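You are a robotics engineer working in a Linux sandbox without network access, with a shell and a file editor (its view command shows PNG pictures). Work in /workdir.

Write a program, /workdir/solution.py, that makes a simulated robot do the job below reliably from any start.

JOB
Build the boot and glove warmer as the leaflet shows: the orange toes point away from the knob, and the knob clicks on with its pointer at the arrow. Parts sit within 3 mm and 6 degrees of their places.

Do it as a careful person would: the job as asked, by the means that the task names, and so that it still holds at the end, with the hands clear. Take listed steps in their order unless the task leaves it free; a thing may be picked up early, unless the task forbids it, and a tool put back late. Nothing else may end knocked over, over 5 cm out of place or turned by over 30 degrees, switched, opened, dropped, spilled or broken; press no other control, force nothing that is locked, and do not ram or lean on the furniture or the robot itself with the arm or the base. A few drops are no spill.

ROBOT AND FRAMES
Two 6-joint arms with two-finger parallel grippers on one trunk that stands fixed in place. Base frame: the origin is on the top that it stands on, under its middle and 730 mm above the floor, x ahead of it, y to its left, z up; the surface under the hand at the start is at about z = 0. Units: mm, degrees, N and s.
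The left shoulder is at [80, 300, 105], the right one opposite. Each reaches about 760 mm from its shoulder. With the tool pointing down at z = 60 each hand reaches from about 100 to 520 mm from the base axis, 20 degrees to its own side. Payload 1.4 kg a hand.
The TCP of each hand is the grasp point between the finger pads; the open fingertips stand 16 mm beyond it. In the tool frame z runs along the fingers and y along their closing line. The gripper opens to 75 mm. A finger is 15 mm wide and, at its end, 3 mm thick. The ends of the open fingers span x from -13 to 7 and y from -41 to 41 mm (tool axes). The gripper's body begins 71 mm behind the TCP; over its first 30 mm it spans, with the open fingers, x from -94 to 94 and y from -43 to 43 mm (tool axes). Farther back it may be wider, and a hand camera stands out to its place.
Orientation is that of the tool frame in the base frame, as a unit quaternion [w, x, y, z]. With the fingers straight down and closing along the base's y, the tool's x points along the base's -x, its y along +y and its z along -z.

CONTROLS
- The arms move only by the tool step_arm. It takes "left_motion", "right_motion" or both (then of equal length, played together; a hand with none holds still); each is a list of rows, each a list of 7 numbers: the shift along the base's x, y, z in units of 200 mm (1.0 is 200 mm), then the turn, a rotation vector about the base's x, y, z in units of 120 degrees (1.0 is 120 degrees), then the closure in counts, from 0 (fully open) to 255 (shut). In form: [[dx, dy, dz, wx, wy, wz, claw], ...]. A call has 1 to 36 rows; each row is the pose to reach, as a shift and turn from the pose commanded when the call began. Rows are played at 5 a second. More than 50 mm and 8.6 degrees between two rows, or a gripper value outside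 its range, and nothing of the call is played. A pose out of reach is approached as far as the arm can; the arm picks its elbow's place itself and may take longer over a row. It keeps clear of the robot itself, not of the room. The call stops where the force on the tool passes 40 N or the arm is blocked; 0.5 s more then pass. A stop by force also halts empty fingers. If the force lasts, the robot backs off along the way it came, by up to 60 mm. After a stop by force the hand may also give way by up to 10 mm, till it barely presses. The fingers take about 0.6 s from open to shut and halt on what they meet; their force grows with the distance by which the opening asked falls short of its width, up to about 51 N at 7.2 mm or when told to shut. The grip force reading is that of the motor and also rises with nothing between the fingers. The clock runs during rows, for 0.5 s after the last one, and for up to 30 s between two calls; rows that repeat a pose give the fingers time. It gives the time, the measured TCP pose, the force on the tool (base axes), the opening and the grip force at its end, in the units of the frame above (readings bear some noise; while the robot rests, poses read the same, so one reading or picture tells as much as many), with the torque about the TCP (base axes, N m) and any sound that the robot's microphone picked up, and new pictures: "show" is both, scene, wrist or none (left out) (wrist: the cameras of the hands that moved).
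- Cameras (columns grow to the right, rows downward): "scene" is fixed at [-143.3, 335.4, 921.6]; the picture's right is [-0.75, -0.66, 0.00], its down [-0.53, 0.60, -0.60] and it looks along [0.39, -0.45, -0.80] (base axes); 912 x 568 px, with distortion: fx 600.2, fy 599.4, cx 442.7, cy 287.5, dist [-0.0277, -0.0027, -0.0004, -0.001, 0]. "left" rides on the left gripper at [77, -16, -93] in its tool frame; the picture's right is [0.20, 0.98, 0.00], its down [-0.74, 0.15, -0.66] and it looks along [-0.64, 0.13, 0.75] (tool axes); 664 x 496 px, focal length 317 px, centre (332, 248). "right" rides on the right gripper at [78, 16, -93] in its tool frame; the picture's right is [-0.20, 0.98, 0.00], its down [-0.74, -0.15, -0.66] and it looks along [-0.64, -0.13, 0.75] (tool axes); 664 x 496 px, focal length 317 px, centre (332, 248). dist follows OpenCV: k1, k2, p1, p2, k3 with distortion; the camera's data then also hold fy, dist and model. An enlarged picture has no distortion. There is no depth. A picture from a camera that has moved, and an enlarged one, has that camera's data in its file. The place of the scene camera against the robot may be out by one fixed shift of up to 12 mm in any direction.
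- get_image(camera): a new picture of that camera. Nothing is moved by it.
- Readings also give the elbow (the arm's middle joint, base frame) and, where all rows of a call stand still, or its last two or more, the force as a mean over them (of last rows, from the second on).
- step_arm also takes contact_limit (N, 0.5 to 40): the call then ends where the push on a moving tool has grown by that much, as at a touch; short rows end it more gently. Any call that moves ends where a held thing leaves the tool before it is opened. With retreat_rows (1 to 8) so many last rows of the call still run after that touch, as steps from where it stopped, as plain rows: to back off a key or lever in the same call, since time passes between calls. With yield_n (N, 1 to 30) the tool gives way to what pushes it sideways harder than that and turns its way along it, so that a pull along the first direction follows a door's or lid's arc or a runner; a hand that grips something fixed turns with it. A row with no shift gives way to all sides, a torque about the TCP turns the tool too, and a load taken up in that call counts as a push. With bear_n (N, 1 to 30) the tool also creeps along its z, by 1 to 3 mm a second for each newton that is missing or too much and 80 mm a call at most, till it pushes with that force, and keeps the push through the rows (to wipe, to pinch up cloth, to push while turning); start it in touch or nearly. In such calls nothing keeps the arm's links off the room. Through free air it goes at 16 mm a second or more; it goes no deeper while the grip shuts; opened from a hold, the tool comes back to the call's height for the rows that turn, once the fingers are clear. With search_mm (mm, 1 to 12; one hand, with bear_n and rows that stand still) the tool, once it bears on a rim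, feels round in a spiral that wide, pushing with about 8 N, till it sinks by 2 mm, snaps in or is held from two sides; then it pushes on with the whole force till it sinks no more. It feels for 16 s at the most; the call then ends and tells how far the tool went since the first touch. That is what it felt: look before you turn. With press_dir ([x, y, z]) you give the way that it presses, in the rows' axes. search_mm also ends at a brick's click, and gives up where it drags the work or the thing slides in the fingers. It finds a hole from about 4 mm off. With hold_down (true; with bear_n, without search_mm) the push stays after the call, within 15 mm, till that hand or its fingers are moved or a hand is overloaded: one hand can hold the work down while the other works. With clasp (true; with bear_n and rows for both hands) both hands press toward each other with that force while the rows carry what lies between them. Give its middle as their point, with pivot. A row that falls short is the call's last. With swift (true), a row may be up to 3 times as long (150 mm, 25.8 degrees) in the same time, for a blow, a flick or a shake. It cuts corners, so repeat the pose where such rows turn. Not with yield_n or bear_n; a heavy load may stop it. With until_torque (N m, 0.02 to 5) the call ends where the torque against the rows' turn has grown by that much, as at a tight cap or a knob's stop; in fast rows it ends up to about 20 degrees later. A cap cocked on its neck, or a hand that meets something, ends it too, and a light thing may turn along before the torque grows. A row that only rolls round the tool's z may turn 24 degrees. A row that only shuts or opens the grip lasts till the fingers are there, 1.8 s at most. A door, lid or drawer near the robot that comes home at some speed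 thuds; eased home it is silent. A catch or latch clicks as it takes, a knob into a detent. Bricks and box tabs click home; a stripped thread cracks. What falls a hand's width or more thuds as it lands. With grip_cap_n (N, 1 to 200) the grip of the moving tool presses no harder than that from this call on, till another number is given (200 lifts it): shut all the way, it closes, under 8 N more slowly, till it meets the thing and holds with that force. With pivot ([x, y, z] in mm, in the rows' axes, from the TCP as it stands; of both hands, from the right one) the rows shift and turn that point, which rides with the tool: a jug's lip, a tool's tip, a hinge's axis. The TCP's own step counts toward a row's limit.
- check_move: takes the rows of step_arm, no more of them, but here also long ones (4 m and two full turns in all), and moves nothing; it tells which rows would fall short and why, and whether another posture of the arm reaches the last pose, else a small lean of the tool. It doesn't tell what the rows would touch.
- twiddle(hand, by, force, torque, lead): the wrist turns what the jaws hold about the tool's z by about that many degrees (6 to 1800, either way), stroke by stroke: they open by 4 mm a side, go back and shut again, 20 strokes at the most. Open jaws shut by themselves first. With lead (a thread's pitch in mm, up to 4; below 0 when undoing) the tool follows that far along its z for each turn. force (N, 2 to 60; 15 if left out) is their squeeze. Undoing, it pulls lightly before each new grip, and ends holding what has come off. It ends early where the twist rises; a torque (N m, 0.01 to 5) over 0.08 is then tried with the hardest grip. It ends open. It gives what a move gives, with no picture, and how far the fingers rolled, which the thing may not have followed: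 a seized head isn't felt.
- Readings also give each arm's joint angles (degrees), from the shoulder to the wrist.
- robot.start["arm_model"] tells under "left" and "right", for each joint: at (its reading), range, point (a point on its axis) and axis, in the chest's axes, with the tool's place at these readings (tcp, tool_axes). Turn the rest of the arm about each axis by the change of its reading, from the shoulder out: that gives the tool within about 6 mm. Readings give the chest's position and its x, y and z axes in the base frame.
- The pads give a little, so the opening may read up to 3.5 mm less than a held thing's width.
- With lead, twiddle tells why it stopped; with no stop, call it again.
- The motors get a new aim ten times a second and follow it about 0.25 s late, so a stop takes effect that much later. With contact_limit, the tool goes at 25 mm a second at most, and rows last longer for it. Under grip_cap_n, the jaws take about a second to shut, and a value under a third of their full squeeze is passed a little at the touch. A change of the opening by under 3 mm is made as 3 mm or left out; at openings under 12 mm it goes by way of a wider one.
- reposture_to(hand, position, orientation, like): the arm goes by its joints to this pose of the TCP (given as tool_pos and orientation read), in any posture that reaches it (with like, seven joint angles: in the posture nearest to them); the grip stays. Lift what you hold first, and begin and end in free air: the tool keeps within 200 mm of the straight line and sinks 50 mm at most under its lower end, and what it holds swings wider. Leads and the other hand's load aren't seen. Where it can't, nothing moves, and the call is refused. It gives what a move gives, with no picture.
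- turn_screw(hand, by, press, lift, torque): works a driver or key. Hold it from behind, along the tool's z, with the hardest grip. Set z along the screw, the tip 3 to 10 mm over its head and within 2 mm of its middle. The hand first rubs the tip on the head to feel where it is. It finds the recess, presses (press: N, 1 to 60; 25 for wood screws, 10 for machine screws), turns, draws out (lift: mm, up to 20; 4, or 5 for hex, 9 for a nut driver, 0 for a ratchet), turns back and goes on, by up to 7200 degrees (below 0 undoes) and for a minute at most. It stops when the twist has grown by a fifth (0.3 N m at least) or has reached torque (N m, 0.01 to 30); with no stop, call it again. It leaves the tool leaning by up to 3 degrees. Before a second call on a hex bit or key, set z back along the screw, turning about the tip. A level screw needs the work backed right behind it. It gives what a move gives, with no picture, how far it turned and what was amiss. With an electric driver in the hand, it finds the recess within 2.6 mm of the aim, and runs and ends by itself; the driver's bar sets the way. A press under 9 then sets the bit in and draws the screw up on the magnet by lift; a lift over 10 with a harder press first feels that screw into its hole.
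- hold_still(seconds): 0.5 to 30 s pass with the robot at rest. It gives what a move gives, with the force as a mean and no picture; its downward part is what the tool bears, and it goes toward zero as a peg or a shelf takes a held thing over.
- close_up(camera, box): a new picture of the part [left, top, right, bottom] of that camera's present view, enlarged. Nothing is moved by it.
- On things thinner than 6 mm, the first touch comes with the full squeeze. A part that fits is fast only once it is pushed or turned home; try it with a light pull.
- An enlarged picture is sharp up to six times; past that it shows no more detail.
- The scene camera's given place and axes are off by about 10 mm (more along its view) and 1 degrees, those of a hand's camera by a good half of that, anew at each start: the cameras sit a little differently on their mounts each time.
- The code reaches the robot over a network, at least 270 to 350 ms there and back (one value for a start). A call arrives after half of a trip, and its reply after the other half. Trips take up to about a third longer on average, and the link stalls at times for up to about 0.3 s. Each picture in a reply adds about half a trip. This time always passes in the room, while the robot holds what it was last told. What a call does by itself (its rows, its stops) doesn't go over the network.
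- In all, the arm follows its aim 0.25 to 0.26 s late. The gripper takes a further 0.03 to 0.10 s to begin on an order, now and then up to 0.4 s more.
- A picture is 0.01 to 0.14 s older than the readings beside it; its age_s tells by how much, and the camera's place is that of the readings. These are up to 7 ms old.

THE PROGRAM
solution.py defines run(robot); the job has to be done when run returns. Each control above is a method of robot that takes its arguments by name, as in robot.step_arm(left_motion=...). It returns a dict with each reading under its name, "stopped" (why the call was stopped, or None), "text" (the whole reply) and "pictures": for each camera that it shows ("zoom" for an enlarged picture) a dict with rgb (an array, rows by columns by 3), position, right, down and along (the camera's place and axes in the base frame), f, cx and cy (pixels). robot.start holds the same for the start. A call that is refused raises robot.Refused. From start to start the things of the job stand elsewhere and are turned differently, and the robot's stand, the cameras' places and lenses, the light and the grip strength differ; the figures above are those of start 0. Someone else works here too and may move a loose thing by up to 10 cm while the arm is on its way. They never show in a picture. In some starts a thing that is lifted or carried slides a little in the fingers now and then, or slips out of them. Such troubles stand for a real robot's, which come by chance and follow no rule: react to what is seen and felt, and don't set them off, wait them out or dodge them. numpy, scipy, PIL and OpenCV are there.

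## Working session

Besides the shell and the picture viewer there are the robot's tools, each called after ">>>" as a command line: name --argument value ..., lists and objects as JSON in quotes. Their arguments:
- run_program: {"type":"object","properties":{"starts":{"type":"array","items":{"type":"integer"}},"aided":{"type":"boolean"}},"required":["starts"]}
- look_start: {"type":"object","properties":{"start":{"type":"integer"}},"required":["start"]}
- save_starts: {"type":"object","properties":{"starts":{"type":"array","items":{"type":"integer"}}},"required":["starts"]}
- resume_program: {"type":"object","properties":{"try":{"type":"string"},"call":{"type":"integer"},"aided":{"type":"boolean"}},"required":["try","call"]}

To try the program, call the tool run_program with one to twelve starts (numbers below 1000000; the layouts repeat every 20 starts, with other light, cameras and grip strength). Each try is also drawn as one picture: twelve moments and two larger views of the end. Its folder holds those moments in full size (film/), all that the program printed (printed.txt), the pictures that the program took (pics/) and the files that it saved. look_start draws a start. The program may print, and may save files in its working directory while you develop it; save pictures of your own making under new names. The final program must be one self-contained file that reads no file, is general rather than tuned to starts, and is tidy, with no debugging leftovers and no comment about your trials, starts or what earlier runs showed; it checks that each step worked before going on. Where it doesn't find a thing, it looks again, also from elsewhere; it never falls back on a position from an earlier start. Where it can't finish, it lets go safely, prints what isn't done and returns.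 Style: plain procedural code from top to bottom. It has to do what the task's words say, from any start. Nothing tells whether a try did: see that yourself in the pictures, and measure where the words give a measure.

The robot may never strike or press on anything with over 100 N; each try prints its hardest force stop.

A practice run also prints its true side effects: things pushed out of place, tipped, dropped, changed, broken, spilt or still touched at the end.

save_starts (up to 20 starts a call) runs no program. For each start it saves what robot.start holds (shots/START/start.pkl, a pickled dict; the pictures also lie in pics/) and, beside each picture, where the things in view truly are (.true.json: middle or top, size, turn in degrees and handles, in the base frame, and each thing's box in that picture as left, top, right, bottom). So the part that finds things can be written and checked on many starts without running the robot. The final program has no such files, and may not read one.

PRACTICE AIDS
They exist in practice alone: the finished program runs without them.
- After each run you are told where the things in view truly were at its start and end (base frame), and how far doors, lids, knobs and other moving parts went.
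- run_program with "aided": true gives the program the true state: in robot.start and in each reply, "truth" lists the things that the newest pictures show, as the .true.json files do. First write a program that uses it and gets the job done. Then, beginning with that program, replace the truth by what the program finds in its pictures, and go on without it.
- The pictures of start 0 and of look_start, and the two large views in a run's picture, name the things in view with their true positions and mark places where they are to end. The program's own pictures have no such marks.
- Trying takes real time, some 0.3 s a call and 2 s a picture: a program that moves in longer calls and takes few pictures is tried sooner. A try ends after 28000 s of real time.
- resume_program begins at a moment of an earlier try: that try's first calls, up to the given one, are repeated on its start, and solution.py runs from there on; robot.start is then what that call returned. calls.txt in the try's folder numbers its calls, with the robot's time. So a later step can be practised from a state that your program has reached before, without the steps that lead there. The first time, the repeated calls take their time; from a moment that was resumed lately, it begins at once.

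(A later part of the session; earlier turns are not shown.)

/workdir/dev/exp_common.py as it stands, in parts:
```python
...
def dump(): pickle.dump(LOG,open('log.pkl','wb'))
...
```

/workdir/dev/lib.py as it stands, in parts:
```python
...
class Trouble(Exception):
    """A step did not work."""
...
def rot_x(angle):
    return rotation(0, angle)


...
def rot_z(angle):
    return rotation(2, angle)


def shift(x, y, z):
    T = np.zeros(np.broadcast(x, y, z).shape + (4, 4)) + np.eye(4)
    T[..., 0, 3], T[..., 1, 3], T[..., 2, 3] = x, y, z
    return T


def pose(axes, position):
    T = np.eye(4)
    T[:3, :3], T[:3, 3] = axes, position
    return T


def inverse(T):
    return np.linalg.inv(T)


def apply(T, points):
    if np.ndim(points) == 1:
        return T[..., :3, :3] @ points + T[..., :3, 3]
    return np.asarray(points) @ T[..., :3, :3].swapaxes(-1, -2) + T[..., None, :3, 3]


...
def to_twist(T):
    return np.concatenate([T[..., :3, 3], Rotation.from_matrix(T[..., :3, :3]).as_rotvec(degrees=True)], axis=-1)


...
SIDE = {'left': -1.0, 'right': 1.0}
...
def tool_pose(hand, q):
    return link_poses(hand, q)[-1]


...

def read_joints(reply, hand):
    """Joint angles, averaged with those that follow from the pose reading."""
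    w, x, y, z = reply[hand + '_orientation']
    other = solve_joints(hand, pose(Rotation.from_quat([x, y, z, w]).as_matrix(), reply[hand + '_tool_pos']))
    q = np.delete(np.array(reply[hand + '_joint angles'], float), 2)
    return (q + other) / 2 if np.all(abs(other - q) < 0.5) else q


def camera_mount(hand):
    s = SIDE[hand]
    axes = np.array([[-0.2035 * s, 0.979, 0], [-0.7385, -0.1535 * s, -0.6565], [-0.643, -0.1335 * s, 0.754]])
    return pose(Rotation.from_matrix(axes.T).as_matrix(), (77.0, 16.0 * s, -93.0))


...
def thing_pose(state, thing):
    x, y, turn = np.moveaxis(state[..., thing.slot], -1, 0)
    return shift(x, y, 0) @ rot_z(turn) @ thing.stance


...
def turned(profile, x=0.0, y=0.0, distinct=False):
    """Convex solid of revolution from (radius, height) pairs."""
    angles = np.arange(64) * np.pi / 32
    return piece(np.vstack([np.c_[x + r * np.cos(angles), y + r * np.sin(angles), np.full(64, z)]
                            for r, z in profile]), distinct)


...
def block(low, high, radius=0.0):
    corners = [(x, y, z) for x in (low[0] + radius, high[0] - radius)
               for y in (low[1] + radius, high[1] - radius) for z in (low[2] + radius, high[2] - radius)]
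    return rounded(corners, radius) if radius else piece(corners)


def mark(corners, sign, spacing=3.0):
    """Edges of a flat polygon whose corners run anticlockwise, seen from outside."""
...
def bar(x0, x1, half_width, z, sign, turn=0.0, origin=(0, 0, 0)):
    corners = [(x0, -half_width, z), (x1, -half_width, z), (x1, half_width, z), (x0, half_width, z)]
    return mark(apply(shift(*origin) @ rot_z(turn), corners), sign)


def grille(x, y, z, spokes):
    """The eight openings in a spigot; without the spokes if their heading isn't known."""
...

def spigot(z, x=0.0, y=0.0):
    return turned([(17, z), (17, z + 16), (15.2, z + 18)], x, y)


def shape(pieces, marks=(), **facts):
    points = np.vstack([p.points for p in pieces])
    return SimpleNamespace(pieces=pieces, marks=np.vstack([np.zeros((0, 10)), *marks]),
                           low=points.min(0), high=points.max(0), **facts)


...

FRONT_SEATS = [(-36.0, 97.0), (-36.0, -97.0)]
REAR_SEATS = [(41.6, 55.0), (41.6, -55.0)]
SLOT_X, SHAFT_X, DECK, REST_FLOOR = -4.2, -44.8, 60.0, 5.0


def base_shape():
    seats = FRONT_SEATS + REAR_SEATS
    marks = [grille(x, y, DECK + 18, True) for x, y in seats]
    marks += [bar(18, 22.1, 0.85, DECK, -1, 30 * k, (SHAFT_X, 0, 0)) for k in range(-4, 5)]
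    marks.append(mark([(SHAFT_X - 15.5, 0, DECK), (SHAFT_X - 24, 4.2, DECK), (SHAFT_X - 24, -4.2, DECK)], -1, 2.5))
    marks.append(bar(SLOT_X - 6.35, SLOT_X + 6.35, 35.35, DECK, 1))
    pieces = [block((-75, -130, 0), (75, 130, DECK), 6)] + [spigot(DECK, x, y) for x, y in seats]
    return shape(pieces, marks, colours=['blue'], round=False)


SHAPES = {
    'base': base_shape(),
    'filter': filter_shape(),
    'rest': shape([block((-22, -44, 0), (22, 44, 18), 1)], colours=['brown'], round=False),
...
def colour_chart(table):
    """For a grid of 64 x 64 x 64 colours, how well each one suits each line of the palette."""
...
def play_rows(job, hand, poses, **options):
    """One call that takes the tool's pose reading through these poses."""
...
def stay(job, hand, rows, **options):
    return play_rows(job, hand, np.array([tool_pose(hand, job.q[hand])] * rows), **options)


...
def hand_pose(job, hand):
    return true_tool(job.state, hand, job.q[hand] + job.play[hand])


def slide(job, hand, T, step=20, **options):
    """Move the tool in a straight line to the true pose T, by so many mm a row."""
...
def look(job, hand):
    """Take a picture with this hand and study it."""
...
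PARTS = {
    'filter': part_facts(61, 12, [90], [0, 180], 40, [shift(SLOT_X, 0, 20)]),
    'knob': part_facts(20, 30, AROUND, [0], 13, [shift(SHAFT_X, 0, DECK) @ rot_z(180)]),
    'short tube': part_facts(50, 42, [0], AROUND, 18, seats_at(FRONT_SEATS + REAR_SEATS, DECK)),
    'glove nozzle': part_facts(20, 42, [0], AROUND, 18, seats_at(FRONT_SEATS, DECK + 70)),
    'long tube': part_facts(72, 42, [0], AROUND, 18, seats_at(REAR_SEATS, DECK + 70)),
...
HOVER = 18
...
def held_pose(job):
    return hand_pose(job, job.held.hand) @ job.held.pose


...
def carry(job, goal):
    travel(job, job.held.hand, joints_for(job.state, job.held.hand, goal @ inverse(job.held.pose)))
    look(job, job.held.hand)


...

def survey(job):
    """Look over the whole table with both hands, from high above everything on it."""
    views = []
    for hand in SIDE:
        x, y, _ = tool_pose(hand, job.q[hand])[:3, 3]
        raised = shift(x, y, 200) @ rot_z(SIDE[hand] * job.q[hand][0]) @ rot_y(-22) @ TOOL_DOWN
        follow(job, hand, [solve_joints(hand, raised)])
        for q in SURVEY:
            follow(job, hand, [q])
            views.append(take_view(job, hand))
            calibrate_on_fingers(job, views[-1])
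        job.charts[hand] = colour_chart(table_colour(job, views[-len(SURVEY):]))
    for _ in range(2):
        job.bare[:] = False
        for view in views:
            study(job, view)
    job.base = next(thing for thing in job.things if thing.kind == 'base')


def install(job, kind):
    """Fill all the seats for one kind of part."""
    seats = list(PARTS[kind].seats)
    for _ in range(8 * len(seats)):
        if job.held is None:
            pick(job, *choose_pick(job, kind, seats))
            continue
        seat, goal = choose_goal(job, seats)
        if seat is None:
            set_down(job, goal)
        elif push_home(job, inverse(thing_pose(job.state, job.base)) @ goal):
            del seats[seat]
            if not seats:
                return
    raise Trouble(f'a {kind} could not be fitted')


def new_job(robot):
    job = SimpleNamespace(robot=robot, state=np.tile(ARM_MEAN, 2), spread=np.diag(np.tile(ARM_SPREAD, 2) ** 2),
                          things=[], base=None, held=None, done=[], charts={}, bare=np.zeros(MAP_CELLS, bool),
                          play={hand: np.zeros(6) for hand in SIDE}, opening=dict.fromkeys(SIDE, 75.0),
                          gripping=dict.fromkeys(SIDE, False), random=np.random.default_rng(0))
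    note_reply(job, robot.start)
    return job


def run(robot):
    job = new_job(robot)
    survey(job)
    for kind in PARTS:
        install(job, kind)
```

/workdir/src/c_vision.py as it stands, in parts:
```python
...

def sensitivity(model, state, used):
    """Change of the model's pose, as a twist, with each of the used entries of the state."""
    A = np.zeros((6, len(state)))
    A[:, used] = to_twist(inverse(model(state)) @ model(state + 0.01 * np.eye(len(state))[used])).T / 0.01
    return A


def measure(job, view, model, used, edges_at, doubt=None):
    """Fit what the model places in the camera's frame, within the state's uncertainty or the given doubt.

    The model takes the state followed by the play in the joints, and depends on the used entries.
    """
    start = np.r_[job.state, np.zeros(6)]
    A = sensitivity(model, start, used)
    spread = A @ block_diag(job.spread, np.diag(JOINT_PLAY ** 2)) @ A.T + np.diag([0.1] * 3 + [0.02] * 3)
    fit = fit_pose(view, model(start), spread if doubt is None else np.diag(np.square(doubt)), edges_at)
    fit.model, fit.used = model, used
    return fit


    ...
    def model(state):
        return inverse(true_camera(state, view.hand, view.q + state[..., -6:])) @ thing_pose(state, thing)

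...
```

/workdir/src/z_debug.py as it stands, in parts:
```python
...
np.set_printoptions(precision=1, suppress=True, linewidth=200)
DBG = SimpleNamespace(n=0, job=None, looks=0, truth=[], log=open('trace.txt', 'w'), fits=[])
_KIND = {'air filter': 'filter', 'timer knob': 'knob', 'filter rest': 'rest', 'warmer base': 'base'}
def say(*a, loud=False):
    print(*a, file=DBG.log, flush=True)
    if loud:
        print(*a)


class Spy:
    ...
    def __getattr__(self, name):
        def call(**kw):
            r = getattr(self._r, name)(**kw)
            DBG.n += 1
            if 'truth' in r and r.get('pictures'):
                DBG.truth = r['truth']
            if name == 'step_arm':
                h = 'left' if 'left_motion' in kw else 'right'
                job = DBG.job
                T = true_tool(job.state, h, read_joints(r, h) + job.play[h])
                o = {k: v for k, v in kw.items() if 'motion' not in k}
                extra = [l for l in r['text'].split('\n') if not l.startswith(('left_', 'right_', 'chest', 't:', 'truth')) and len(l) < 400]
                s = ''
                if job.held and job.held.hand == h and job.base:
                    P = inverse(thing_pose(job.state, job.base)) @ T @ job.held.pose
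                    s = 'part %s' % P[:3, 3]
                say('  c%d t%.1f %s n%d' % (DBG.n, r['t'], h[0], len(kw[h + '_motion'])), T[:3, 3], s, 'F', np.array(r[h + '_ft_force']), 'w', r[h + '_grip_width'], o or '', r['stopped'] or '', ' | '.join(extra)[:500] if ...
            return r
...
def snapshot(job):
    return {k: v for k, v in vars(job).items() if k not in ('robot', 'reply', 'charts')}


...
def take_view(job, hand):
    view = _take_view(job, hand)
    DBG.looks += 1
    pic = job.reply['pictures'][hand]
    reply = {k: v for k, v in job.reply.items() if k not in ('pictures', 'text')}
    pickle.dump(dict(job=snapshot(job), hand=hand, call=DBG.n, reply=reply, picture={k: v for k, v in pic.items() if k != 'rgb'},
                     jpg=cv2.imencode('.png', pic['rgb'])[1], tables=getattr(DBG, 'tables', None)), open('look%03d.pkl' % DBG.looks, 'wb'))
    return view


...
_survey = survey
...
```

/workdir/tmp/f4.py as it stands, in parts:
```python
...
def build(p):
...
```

View /workdir/tmp/b.png

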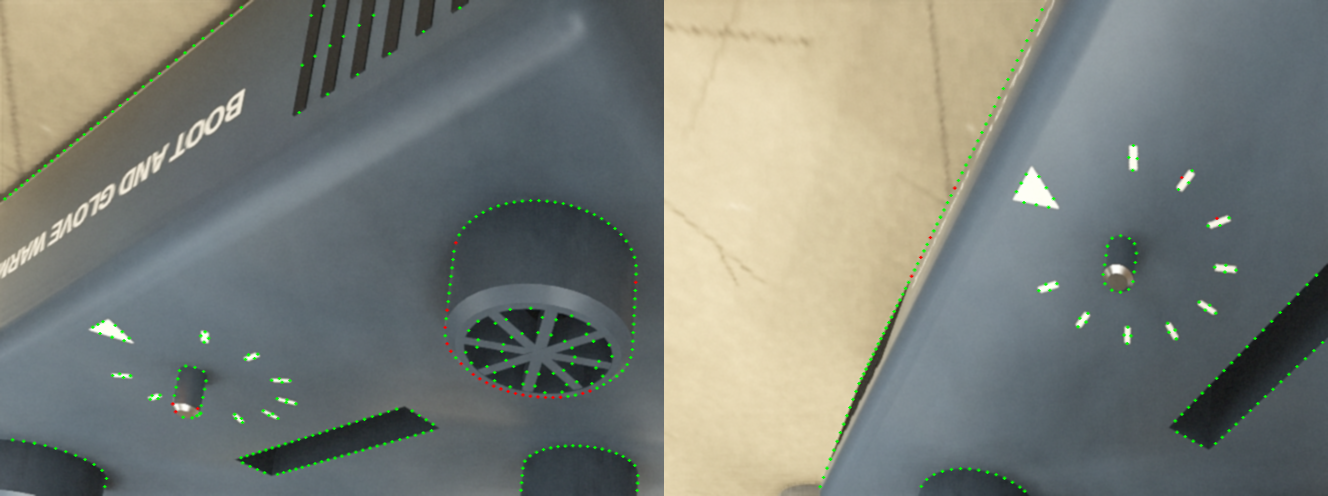

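```bash
cd /workdir && python3 - <<'E'
p='/workdir/src/b_models.py';s=open(p).read()
a=s.index('FRONT_SEATS =');b=s.index('SHAPES = {')
s=s[:a]+'''FRONT_SEATS = [(-36.0, 97.0), (-36.0, -97.0)]
REAR_SEATS = [(42.0, 55.0), (42.0, -55.0)]
SLOT_X, SHAFT_X, DECK, REST_FLOOR = -4.0, -46.0, 60.0, 5.0


def base_shape():
    seats = FRONT_SEATS + REAR_SEATS
    marks = [grille(x, y, DECK + 17.9, True) for x, y in seats] + [bar(SLOT_X - 6.5, SLOT_X + 6.5, 35.5, DECK, 1)]
    marks += [bar(17.7, 22.3, 0.8, DECK + 0.35, -1, 30 * k, (-44, 0, 0)) for k in range(-4, 5)]
    marks.append(mark([(-60, 0, DECK + 0.35), (-68.3, 4.3, DECK + 0.35), (-68.3, -4.3, DECK + 0.35)], -1, 2.5))
    marks += [mark([(-75.2, y + 1.65, 15.7), (-75.2, y - 1.65, 15.7), (-75.2, y - 1.65, 48.1), (-75.2, y + 1.65, 48.1)], 1, 20)
              for k in range(7) for y in (73.5 + 7 * k, -73.5 - 7 * k)]
    pieces = [block((-74.9, -129.8, 3.8), (74.8, 129.8, DECK), 6)] + [spigot(DECK, x, y, True) for x, y in seats]
    pieces.append(turned([(3, DECK), (3, DECK + 10), (1.8, DECK + 11.2)], SHAFT_X, 0, True))
    return shape(pieces, marks, colours=['blue'], round=False)


'''+s[b:]
s=s.replace('''def spigot(z, x=0.0, y=0.0):
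    return turned([(17, z), (17, z + 16), (15.2, z + 18)], x, y)''','''def spigot(z, x=0.0, y=0.0, distinct=False):
    return turned([(16.95, z), (16.95, z + 16.1), (15.15, z + 17.9)], x, y, distinct)''')
open(p,'w').write(s)

p='/workdir/src/a_geom.py';s=open(p).read()
a=s.index('def read_joints');b=s.index('def camera_mount')
s=s[:a]+'''def sensitivity(model, state, used):
    """Change of the model's pose, as a twist, with each of the used entries of the state."""
    A = np.zeros((6, len(state)))
    A[:, used] = to_twist(inverse(model(state)) @ model(state + 0.01 * np.eye(len(state))[used])).T / 0.01
    return A


def read_joints(reply, hand):
    """Joint angles, refined by the finer reading of the tool's pose."""
    w, x, y, z = reply[hand + '_orientation']
    q = np.delete(np.array(reply[hand + '_joint angles'], float), 2)
    miss = to_twist(inverse(tool_pose(hand, q)) @ pose(Rotation.from_quat([x, y, z, w]).as_matrix(), reply[hand + '_tool_pos']))
    A = sensitivity(lambda angles: tool_pose(hand, angles), q, np.arange(6))
    return q + np.linalg.solve(A.T @ A + np.eye(6), A.T @ miss)


'''+s[b:]
open(p,'w').write(s)
p='/workdir/src/c_vision.py';s=open(p).read()
a=s.index('def sensitivity');b=s.index('def measure(')
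s=s[:a]+s[b:]
open(p,'w').write(s)

p='/workdir/src/f_task.py';s=open(p).read()
s=s.replace("[0], 13, [shift(SHAFT_X","[0], 11.5, [shift(SHAFT_X")
s=s.replace('''    seats = list(PARTS[kind].seats)
    for _ in range(8 * len(seats)):
''','''    seats = job.seats[kind]
    for _ in range(8 * len(seats)):
''')
s=s.replace("gripping=dict.fromkeys(SIDE, False), random","gripping=dict.fromkeys(SIDE, False), seats={kind: list(part.seats) for kind, part in PARTS.items()},\n                          random")
s=s.replace('''    for kind in PARTS:
        install(job, kind)''','''    for kind in PARTS:
        if job.seats[kind]:
            install(job, kind)''')
open(p,'w').write(s)

p='/workdir/src/z_debug.py';s=open(p).read()
s=s.replace("            DBG.n += 1\n","            DBG.n += 1\n            pickle.dump((DBG.n, name, kw, {k: v for k, v in r.items() if k not in ('pictures',)}), DBG.calls); DBG.calls.flush()\n")
s=s.replace("fits=[])","fits=[], calls=open('calls.pkl', 'wb'), zoom=False, resume=None)")
s=s.replace("""if not l.startswith(('left_', 'right_', 'chest', 't:', 'truth')) and len(l) < 400]""","""if not l.startswith(('left_', 'right_', 'chest', 't:', 'truth', 'stopped')) and 'joints allow' not in l and len(l) < 400 and l]""")
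s=s.replace("""o or '', r['stopped'] or '', ' | '.join(extra)[:500] if (o and 'show' not in o) or r['stopped'] or 'sound' in r['text'] else '')""","""' '.join('%s=%s' % kv for kv in o.items() if kv[0] not in ('press_dir', 'show')), (r['stopped'] or '')[:110], ' | '.join(extra)[:300] if 'show' not in o else '')""")
s=s.replace("""    pickle.dump(dict(job=snapshot(job), hand=hand, call=DBG.n,""","""    call, zoom = DBG.n, None
    if DBG.zoom and job.held:
        z = job.robot.close_up(camera=hand, box=[170, 60, 500, 306])['pictures']['zoom']
        zoom = dict(z, rgb=cv2.imencode('.png', z['rgb'])[1])
    pickle.dump(dict(job=snapshot(job), hand=hand, call=call, zoom=zoom,""")
s=s.replace('''def survey(job):
    _survey(job)
''','''def survey(job):
    if DBG.resume:
        d = pickle.load(open(DBG.resume, 'rb'))
        vars(job).update(d['job'])
        DBG.tables, DBG.n = d['tables'], d['call']
        job.charts = {h: colour_chart(t) for h, t in d['tables'].items()}
        look(job, d['hand'])
        return
    _survey(job)
''')
open(p,'w').write(s)
E
cat > build.sh <<'E'
#!/bin/bash
# ./build.sh            final program;   ./build.sh dbg [extra.py ...]   with tracing and overrides
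cd /workdir
if [ "$1" = dbg ]; then shift; cat src/[a-f]_*.py src/z_debug.py "$@" > solution.py; else cat src/[a-f]_*.py > solution.py; fi
cat src/[a-f]_*.py > dev/lib.py
python3 -m py_compile solution.py
E
cat > dev/e8.py <<'E'


def push_home(job, goal):
    hand, kind = job.held.hand, job.held.kind
    part = PARTS[kind]
    R = np.random.default_rng(int(job.state[job.base.slot][1] ** 2))

    def above(height, dx=0, dy=0):
        return thing_pose(job.state, job.base) @ shift(dx, dy, height) @ goal

    def where():
        return apply(inverse(thing_pose(job.state, job.base)) @ held_pose(job), np.zeros(3)) - goal[:3, 3]

    DBG.zoom = True
    carry(job, above(part.depth + HOVER))
    DBG.zoom = False
    for mode in ['plain'] * 10 + ['search4', 'search7', 'tilt', 'tilt'] * 3:
        d = (0, 0) if mode == 'plain' else 1.8 * rot_z(R.uniform(0, 360))[:2, 0]
        if mode == 'tilt':
            side = -np.sign(held_pose(job)[1, 3] - hand_pose(job, hand)[1, 3] + 1e-6)
            lean_ = lambda T, a, back: T @ shift(0, back, 0) @ rot_x(a)
            sgn = R.choice([-1, 1])
            start = lambda h: above(h + 5, *d) @ shift(0, 4 * sgn, 0) @ rot_x(8 * sgn)
        else:
            start = lambda h: above(h, *d)
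        slide(job, hand, start(part.depth + 6) @ inverse(job.held.pose), 8)
        look(job, hand)
        slide(job, hand, start(part.depth + 3) @ inverse(job.held.pose), 2)
        w0 = where()
        if mode == 'plain':
            stay(job, hand, 8, bear_n=6, press_dir=[0, 0, -1])
        elif mode == 'tilt':
            T = tool_pose(hand, job.q[hand])
            xs = [0, 0, 0, 1, 2, 3, 4, 3, 2, 1, 0, -1, -2, -3, -4, -3, -2, -1, 0]
            play_rows(job, hand, np.array([shift(x, 0, 0) @ T for x in xs]), bear_n=5, press_dir=[0, 0, -1])
            look(job, hand)
            w0 = where()
            slide(job, hand, above(w0[2]) @ shift(0, -1.5 * sgn, 0) @ inverse(job.held.pose), 1.0, bear_n=5, press_dir=[0, 0, -1])
            stay(job, hand, 5, bear_n=6, press_dir=[0, 0, -1])
        else:
            stay(job, hand, 5, bear_n=10, press_dir=[0, 0, -1], search_mm=int(mode[-1]))
        w1 = where()
        look(job, hand)
        say('TRIAL', mode, np.array(d), 'before', w0, 'read', w1, 'seen', where(), 'IN' if where()[2] < part.depth - 6 else '--', loud=True)
        z = where()[2]
        slide(job, hand, shift(0, 0, part.depth + 7 - z) @ hand_pose(job, hand), 8)
    raise Trouble('end of trials')
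E
./build.sh dbg dev/e8.py
```

```text
(no output)
```

>>> run_program --starts '[19,22,26]' --aided true

```text
start 19: the program ran to its end; ended at 420 s after 193 calls; force stops 0; side effects: bd filter is still touched; picture: runs/009_start19/film.png
truly, at the start (base frame, mm): short tube middle [404.0, 286.0, 44.0], turned -89.0 degrees; short tube middle [125.0, 105.0, 44.0], turned 65.0 degrees; short tube middle [195.0, -365.0, 44.0], turned 56.0 degrees; short tube middle [163.0, -206.0, 44.0], turned -45.0 degrees; long tube middle [397.0, 147.0, 59.0], turned 102.0 degrees; boot nozzle middle [0.0, 152.0, 28.0], turned -127.0 degrees; glove nozzle middle [453.0, 377.0, 32.0], turned 148.0 degrees; long tube middle [415.0, 77.0, 59.0], turned -97.0 degrees; boot nozzle middle [433.0, -262.0, 28.0], turned 11.0 degrees; glove nozzle middle [393.0, 2.0, 32.0], turned -160.0 degrees; air filter middle [226.0, 212.0, 36.0], turned 4.0 degrees; timer knob middle [307.0, -296.0, 9.0], turned 99.0 degrees; filter rest middle [226.0, 212.0, 9.0], turned 4.0 degrees; snow boot box middle [400.0, -595.0, 60.0], turned -88.0 degrees; work glove box middle [400.0, 595.0, 40.0], turned -92.0 degrees; leaflet middle [612.0, -39.0, 133.0], turned -82.0 degrees
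truly, at the end (base frame, mm): short tube middle [404.0, 286.0, 44.0], turned -89.0 degrees; short tube middle [125.0, 105.0, 44.0], turned 65.0 degrees; short tube middle [195.0, -365.0, 44.0], turned 56.0 degrees; short tube middle [163.0, -206.0, 44.0], turned -45.0 degrees; long tube middle [397.0, 147.0, 59.0], turned 102.0 degrees; boot nozzle middle [0.0, 152.0, 28.0], turned -127.0 degrees; glove nozzle middle [453.0, 377.0, 32.0], turned 148.0 degrees; long tube middle [415.0, 77.0, 59.0], turned -97.0 degrees; boot nozzle middle [433.0, -262.0, 28.0], turned 11.0 degrees; glove nozzle middle [393.0, 2.0, 32.0], turned -160.0 degrees; air filter middle [250.0, 3.0, 89.0], turned -90.0 degrees; timer knob middle [307.0, -296.0, 9.0], turned 99.0 degrees; warmer base middle [255.0, 0.0, 39.0], turned -90.0 degrees; filter rest middle [226.0, 212.0, 9.0], turned 3.0 degrees; leaflet middle [612.0, -39.0, 133.0], turned -82.0 degrees; snow boot box middle [400.0, -595.0, 60.0], turned -88.0 degrees
7 41. ] --
TRIAL plain [0 0] before [-0.   0.2 42.1] read [ 0.1  0.  40.9] seen [ 0.7  0.3 41.3] --
TRIAL plain [0 0] before [ 0.2 -1.5 42.5] read [-0.5 -1.7 33. ] seen [ 0.  -3.4 33.3] IN
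TRIAL plain [0 0] before [ 1.5 -0.7 44. ] read [ 0.7 -1.1 33.1] seen [ 0.3 -3.7 32.5] IN
TRIAL plain [0 0] before [ 0.1  0.4 42.7] read [-0.4 -0.5 33.9] seen [-0.1 -3.2 34.7] --
TRIAL plain [0 0] before [-0.1  1.  42.3] read [-0.5 -1.  32.8] seen [ 0.2 -4.1 33.1] IN
TRIAL plain [0 0] before [ 0.9  0.8 42. ] read [ 1.5 -0.1 32.7] seen [ 0.2 -4.  33.4] IN
TRIAL plain [0 0] before [ 0.6  1.8 40.3] read [ 0.7 -0.7 32.8] seen [ 0.6 -4.2 32.7] IN
TRIAL plain [0 0] before [-0.   1.2 41.2] read [ 0.7 -0.8 32.6] seen [ 0.3 -4.4 32.9] IN
TRIAL plain [0 0] before [ 0.   1.1 42.2] read [-0.  -1.  33.9] seen [ 0.1 -3.8 34.1] --
TRIAL search4 [-0.1  1.8] before [ 0.1  4.1 42.1] read [-0.6  2.2 38.4] seen [-0.1  3.  39.3] --
TRIAL search7 [-0.5  1.7] before [-1.6 -3.1 37.2] read [-0.5 -1.5  1.9] seen [-0.  -2.1  1. ] IN
TRIAL tilt [ 0.7 -1.7] before [ 2.6 -5.6 45. ] read [ 2.3 -5.7 40.7] seen [ 2.2 -6.  40.7] --
TRIAL tilt [-1.5 -1.1] before [ 1.3 -6.6 28. ] read [ 0.6 -5.  20.6] seen [  2.  -11.   22.4] IN
TRIAL search4 [-0.2 -1.8] before [-1.1 -1.  43.3] read [ 0.3 -1.8  1.7] seen [ 0.  -1.8  1.3] IN
TRIAL search7 [0.7 1.7] before [ 1.   1.4 46.9] read [-0.2 -3.1 39.6] seen [ 3.  -1.7 40.3] --
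TRIAL tilt [1.7 0.6] before [-4.5  5.2 46.7] read [-4.3  4.8 43.5] seen [-4.7  5.1 42.9] --
TRIAL tilt [-1.  -1.5] before [-3.  -8.8 45.4] read [-1.7 -8.2 40.7] seen [-3.  -9.4 40.7] --
TRIAL search4 [-1.7 -0.7] before [-0.4  1.8 39.4] read [-0.5  1.  39. ] seen [-0.1  1.8 39.5] --
TRIAL search7 [1.1 1.5] before [-0.4  1.5 39.8] read [-1.4 -2.2 17. ] seen [ 3.2 -6.8 16. ] IN
TRIAL tilt [-1.6  0.7] before [-0.3  4.7 36.7] read [-0.5  3.9 39.7] seen [-0.9  4.4 39.6] --
TRIAL tilt [-1.6  0.8] before [-0.4  3.3 36.5] read [-0.3  3.1 39.8] seen [-0.9  3.  39.5] --
Traceback (most recent call last):
  File "solution.py", line 1603, in run
    _run(robot)
    ~~~~^^^^^^^
  File "solution.py", line 1461, in run
    install(job, kind)
    ~~~~~~~^^^^^^^^^^^
  File "solution.py", line 1439, in install
    elif push_home(job, inverse(thing_pose(job.state, job.base)) @ goal):
         ~~~~~~~~~^^^^^^^^^^^^^^^^^^^^^^^^^^^^^^^^^^^^^^^^^^^^^^^^^^^^^^
  File "solution.py", line 1653, in push_home
    raise Trouble('end of trials')
<run_path>.Trouble: end of trials

done [] calls 193 looks 67 real 696 s cpu 30

start 22: the program ran to its end; ended at 60 s after 28 calls; force stops 0; side effects: none; picture: runs/009_start22/film.png
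truly, at the start (base frame, mm): short tube middle [404.0, 294.0, 44.0], turned 81.0 degrees; short tube middle [217.0, 679.0, 44.0], turned -66.0 degrees; short tube middle [411.0, -25.0, 44.0], turned -18.0 degrees; short tube middle [149.0, 16.0, 44.0], turned 116.0 degrees; long tube middle [403.0, 390.0, 59.0], turned 35.0 degrees; boot nozzle middle [245.0, 513.0, 28.0], turned 69.0 degrees; glove nozzle middle [137.0, 764.0, 32.0], turned 75.0 degrees; long tube middle [294.0, 54.0, 59.0], turned 125.0 degrees; boot nozzle middle [313.0, -113.0, 28.0], turned 89.0 degrees; glove nozzle middle [399.0, 142.0, 32.0], turned 47.0 degrees; air filter middle [82.0, 436.0, 36.0], turned 11.0 degrees; timer knob middle [175.0, 99.0, 9.0], turned 175.0 degrees; warmer base middle [255.0, 300.0, 39.0], turned -90.0 degrees; leaflet middle [587.0, 265.0, 133.0], turned -81.0 degrees; snow boot box middle [401.0, -295.0, 60.0], turned -88.0 degrees; filter rest middle [82.0, 436.0, 9.0], turned 11.0 degrees
truly, at the end (base frame, mm): short tube middle [404.0, 294.0, 44.0], turned 81.0 degrees; short tube middle [217.0, 679.0, 44.0], turned -66.0 degrees; short tube middle [411.0, -25.0, 44.0], turned -18.0 degrees; short tube middle [149.0, 16.0, 44.0], turned 116.0 degrees; long tube middle [403.0, 390.0, 59.0], turned 35.0 degrees; boot nozzle middle [245.0, 513.0, 28.0], turned 69.0 degrees; glove nozzle middle [137.0, 764.0, 32.0], turned 75.0 degrees; boot nozzle middle [313.0, -113.0, 28.0], turned 89.0 degrees; glove nozzle middle [399.0, 142.0, 32.0], turned 47.0 degrees; air filter middle [82.0, 436.0, 36.0], turned 11.0 degrees; timer knob middle [175.0, 99.0, 9.0], turned 175.0 degrees; filter rest middle [82.0, 436.0, 9.0], turned 11.0 degrees; warmer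 base middle [255.0, 300.0, 39.0], turned -90.0 degrees
Traceback (most recent call last):
  File "solution.py", line 1603, in run
    _run(robot)
    ~~~~^^^^^^^
  File "solution.py", line 1461, in run
    install(job, kind)
    ~~~~~~~^^^^^^^^^^^
  File "solution.py", line 1434, in install
    pick(job, *choose_pick(job, kind, seats))
               ~~~~~~~~~~~^^^^^^^^^^^^^^^^^^
  File "solution.py", line 1566, in outer
    r = inner(job, *a, **k)
  File "solution.py", line 1282, in choose_pick
    cost, *choice = min(options, key=lambda option: option[0])
                    ~~~^^^^^^^^^^^^^^^^^^^^^^^^^^^^^^^^^^^^^^^
ValueError: min() iterable argument is empty

done [] calls 28 looks 12 real 64 s cpu 12

start 26: the program ran to its end; ended at 59 s after 28 calls; force stops 0; side effects: none; picture: runs/009_start26/film.png
truly, at the start (base frame, mm): short tube middle [164.0, 109.0, 44.0], turned 65.0 degrees; short tube middle [84.0, -146.0, 44.0], turned 125.0 degrees; short tube middle [295.0, -575.0, 44.0], turned 130.0 degrees; short tube middle [392.0, -262.0, 44.0], turned 161.0 degrees; long tube middle [407.0, -133.0, 59.0], turned 36.0 degrees; boot nozzle middle [313.0, 11.0, 28.0], turned 80.0 degrees; glove nozzle middle [418.0, 115.0, 32.0], turned -80.0 degrees; long tube middle [396.0, -331.0, 59.0], turned 160.0 degrees; boot nozzle middle [319.0, -439.0, 28.0], turned -10.0 degrees; glove nozzle middle [155.0, -414.0, 32.0], turned -156.0 degrees; air filter middle [162.0, -15.0, 36.0], turned 4.0 degrees; timer knob middle [250.0, -415.0, 9.0], turned -114.0 degrees; work glove box middle [400.0, 395.0, 40.0], turned -92.0 degrees; warmer base middle [255.0, -200.0, 39.0], turned -90.0 degrees; leaflet middle [629.0, -214.0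, 133.0], turned -80.0 degrees; flower pot middle [680.0, 420.0, 60.0], turned -90.0 degrees
truly, at the end (base frame, mm): short tube middle [164.0, 109.0, 44.0], turned 65.0 degrees; short tube middle [84.0, -146.0, 44.0], turned 125.0 degrees; short tube middle [295.0, -575.0, 44.0], turned 130.0 degrees; short tube middle [392.0, -262.0, 44.0], turned 161.0 degrees; long tube middle [407.0, -133.0, 59.0], turned 36.0 degrees; boot nozzle middle [313.0, 11.0, 28.0], turned 80.0 degrees; glove nozzle middle [418.0, 115.0, 32.0], turned -80.0 degrees; long tube middle [396.0, -331.0, 59.0], turned 160.0 degrees; boot nozzle middle [319.0, -439.0, 28.0], turned -10.0 degrees; glove nozzle middle [155.0, -414.0, 32.0], turned -156.0 degrees; air filter middle [162.0, -15.0, 36.0], turned 4.0 degrees; timer knob middle [250.0, -415.0, 9.0], turned -114.0 degrees
Traceback (most recent call last):
  File "solution.py", line 1603, in run
    _run(robot)
    ~~~~^^^^^^^
  File "solution.py", line 1461, in run
    install(job, kind)
    ~~~~~~~^^^^^^^^^^^
  File "solution.py", line 1434, in install
    pick(job, *choose_pick(job, kind, seats))
               ~~~~~~~~~~~^^^^^^^^^^^^^^^^^^
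  File "solution.py", line 1566, in outer
    r = inner(job, *a, **k)
  File "solution.py", line 1282, in choose_pick
    cost, *choice = min(options, key=lambda option: option[0])
                    ~~~^^^^^^^^^^^^^^^^^^^^^^^^^^^^^^^^^^^^^^^
ValueError: min() iterable argument is empty

done [] calls 28 looks 12 real 65 s cpu 12
```

```bash
cd /workdir && ls -la . src dev tmp runs | head -120 && cat build.sh && wc -l src/*
```

```text
.:
total 128
drwxr-xr-x 10 agent agent  4096 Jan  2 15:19 .
drwxr-xr-x 22 root  root   4096 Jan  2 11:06 ..
drwxr-xr-x  2 agent agent  4096 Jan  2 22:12 __pycache__
-rwxr-xr-x  1 agent agent   317 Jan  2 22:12 build.sh
drwxr-xr-x  2 agent agent  4096 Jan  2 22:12 dev
drwxr-xr-x  2 agent agent  4096 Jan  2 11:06 pics
drwxr-xr-x 22 agent agent  4096 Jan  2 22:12 runs
drwxr-xr-x 22 agent agent  4096 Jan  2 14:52 shots
-rw-r--r--  1 agent agent 77584 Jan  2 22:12 solution.py
drwxr-xr-x  2 agent agent  4096 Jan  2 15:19 src
drwxr-xr-x  3 agent agent  4096 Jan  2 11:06 start0
drwxr-xr-x  2 agent agent  4096 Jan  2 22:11 tmp

dev:
total 124
drwxr-xr-x  2 agent agent  4096 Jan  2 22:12 .
drwxr-xr-x 10 agent agent  4096 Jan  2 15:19 ..
-rw-r--r--  1 agent agent  3278 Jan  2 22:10 ba.py
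-rw-r--r--  1 agent agent  1813 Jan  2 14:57 e1.py
-rw-r--r--  1 agent agent  1565 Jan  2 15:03 e2.py
-rw-r--r--  1 agent agent   988 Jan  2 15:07 e3.py
-rw-r--r--  1 agent agent   699 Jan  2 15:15 e4.py
-rw-r--r--  1 agent agent  2057 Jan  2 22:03 e7.py
-rw-r--r--  1 agent agent  2243 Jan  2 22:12 e8.py
-rw-r--r--  1 agent agent   749 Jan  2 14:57 exp_common.py
-rw-r--r--  1 agent agent  2182 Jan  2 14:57 kin.py
-rw-r--r--  1 agent agent 69332 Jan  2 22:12 lib.py
-rw-r--r--  1 agent agent  3688 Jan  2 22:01 off.py
-rw-r--r--  1 agent agent  4293 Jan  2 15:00 vis0.py

runs:
total 88
drwxr-xr-x 22 agent agent 4096 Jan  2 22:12 .
drwxr-xr-x 10 agent agent 4096 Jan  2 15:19 ..
drwxr-xr-x  4 agent agent 4096 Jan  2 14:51 001_start0
drwxr-xr-x  4 agent agent 4096 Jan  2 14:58 003_start1
drwxr-xr-x  4 agent agent 4096 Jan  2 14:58 003_start2
drwxr-xr-x  4 agent agent 4096 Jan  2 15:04 004_start1
drwxr-xr-x  4 agent agent 4096 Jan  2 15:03 004_start4
drwxr-xr-x  4 agent agent 4096 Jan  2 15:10 005_start1
drwxr-xr-x  4 agent agent 4096 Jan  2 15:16 006_start0
drwxr-xr-x  4 agent agent 4096 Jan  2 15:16 006_start19
drwxr-xr-x  4 agent agent 4096 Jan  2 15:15 006_start23
drwxr-xr-x  4 agent agent 4096 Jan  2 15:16 006_start24
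drwxr-xr-x  4 agent agent 4096 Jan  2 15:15 006_start27
drwxr-xr-x  4 agent agent 4096 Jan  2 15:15 006_start31
drwxr-xr-x  4 agent agent 4096 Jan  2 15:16 006_start35
drwxr-xr-x  4 agent agent 4096 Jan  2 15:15 006_start38
drwxr-xr-x  4 agent agent 4096 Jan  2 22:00 007_start19
drwxr-xr-x  4 agent agent 4096 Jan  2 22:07 008_start19
drwxr-xr-x  4 agent agent 4096 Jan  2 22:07 008_start37
drwxr-xr-x  4 agent agent 4096 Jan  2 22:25 009_start19
drwxr-xr-x  4 agent agent 4096 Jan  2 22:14 009_start22
drwxr-xr-x  4 agent agent 4096 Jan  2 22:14 009_start26

src:
total 96
drwxr-xr-x  2 agent agent  4096 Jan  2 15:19 .
drwxr-xr-x 10 agent agent  4096 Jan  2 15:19 ..
-rw-r--r--  1 agent agent  8210 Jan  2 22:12 a_geom.py
-rw-r--r--  1 agent agent  8498 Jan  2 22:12 b_models.py
-rw-r--r--  1 agent agent 16325 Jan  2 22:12 c_vision.py
-rw-r--r--  1 agent agent 13525 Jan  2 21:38 d_detect.py
-rw-r--r--  1 agent agent 11348 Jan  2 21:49 e_motion.py
-rw-r--r--  1 agent agent 11426 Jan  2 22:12 f_task.py
-rw-r--r--  1 agent agent  6009 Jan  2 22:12 z_debug.py

tmp:
total 24496
drwxr-xr-x  2 agent agent    4096 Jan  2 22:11 .
drwxr-xr-x 10 agent agent    4096 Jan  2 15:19 ..
-rw-r--r--  1 agent agent  869082 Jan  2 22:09 a.png
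-rw-r--r--  1 agent agent  652792 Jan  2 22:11 b.png
-rw-r--r--  1 agent agent    1726 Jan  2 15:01 c1.py
-rw-r--r--  1 agent agent    1775 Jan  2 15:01 c2.py
-rw-r--r--  1 agent agent  109743 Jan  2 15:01 cal.pkl
-rw-r--r--  1 agent agent   10145 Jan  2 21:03 cal6.pkl
-rw-r--r--  1 agent agent    2109 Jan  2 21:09 col.py
-rw-r--r--  1 agent agent    1840 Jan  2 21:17 col2.py
-rw-r--r--  1 agent agent   47060 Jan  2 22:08 f1.pkl
-rw-r--r--  1 agent agent    2060 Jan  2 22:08 f1.py
-rw-r--r--  1 agent agent     514 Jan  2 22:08 f2.py
-rw-r--r--  1 agent agent    1924 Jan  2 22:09 f3.py
-rw-r--r--  1 agent agent    2200 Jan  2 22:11 f4.py
-rw-r--r--  1 agent agent    1736 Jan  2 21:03 fing.pkl
-rw-r--r--  1 agent agent    1493 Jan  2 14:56 kin.py
-rw-r--r--  1 agent agent     648 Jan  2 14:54 lay.py
-rw-r--r--  1 agent agent 3664532 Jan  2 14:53 leaf.png
-rw-r--r--  1 agent agent     789 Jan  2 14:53 leaf.py
-rw-r--r--  1 agent agent 3485932 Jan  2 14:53 m0.png
-rw-r--r--  1 agent agent 3429889 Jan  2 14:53 m1.png
-rw-r--r--  1 agent agent 3328736 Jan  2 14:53 m2.png
-rw-r--r--  1 agent agent 3403382 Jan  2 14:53 m3.png
-rw-r--r--  1 agent agent 3467752 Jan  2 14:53 m4.png
-rw-r--r--  1 agent agent     291 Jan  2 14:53 mont.py
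-rw-r--r--  1 agent agent     841 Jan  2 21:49 o1
-rw-r--r--  1 agent agent  311168 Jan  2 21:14 obs.pkl
-rw-r--r--  1 agent agent    1270 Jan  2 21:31 p1.py
-rw-r--r--  1 agent agent    1327 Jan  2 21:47 p2.py
-rw-r--r--  1 agent agent     817 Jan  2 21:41 p3.py
-rw-r--r--  1 agent agent     560 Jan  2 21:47 p4.py
-rw-r--r--  1 agent agent    1067 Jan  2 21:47 p5.py
-rw-r--r--  1 agent agent    1495 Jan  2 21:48 p6.py
-rw-r--r--  1 agent agent     919 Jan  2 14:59 rect.py
-rw-r--r--  1 agent agent    2469 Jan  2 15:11 s1.py
-rw-r--r--  1 agent agent     936 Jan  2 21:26 s2.py
-rw-r--r--  1 agent agent    2913 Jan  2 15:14 sv.py
-rw-r--r--  1 agent agent     729 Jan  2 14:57 t.py
-rw-r--r--  1 agent agent     826 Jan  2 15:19 t1.py
-rw-r--r--  1 agent agent     773 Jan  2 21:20 t2.py
-rw-r--r--  1 agent agent     326 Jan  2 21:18 t3.py
-rw-r--r--  1 agent agent    1388 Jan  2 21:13 t4.py
-rw-r--r--  1 agent agent    1146 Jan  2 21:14 t5.py
-rw-r--r--  1 agent agent    2406 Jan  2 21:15 t6.py
-rw-r--r--  1 agent agent     744 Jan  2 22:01 v.py
-rw-r--r--  1 agent agent 2142025 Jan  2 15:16 w.png
#!/bin/bash
# ./build.sh            final program;   ./build.sh dbg [extra.py ...]   with tracing and overrides
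cd /workdir
if [ "$1" = dbg ]; then shift; cat src/[a-f]_*.py src/z_debug.py "$@" > solution.py; else cat src/[a-f]_*.py > solution.py; fi
cat src/[a-f]_*.py > dev/lib.py
python3 -m py_compile solution.py
  229 src/a_geom.py
  177 src/b_models.py
  327 src/c_vision.py
  246 src/d_detect.py
  223 src/e_motion.py
  259 src/f_task.py
  145 src/z_debug.py
 1606 total
```

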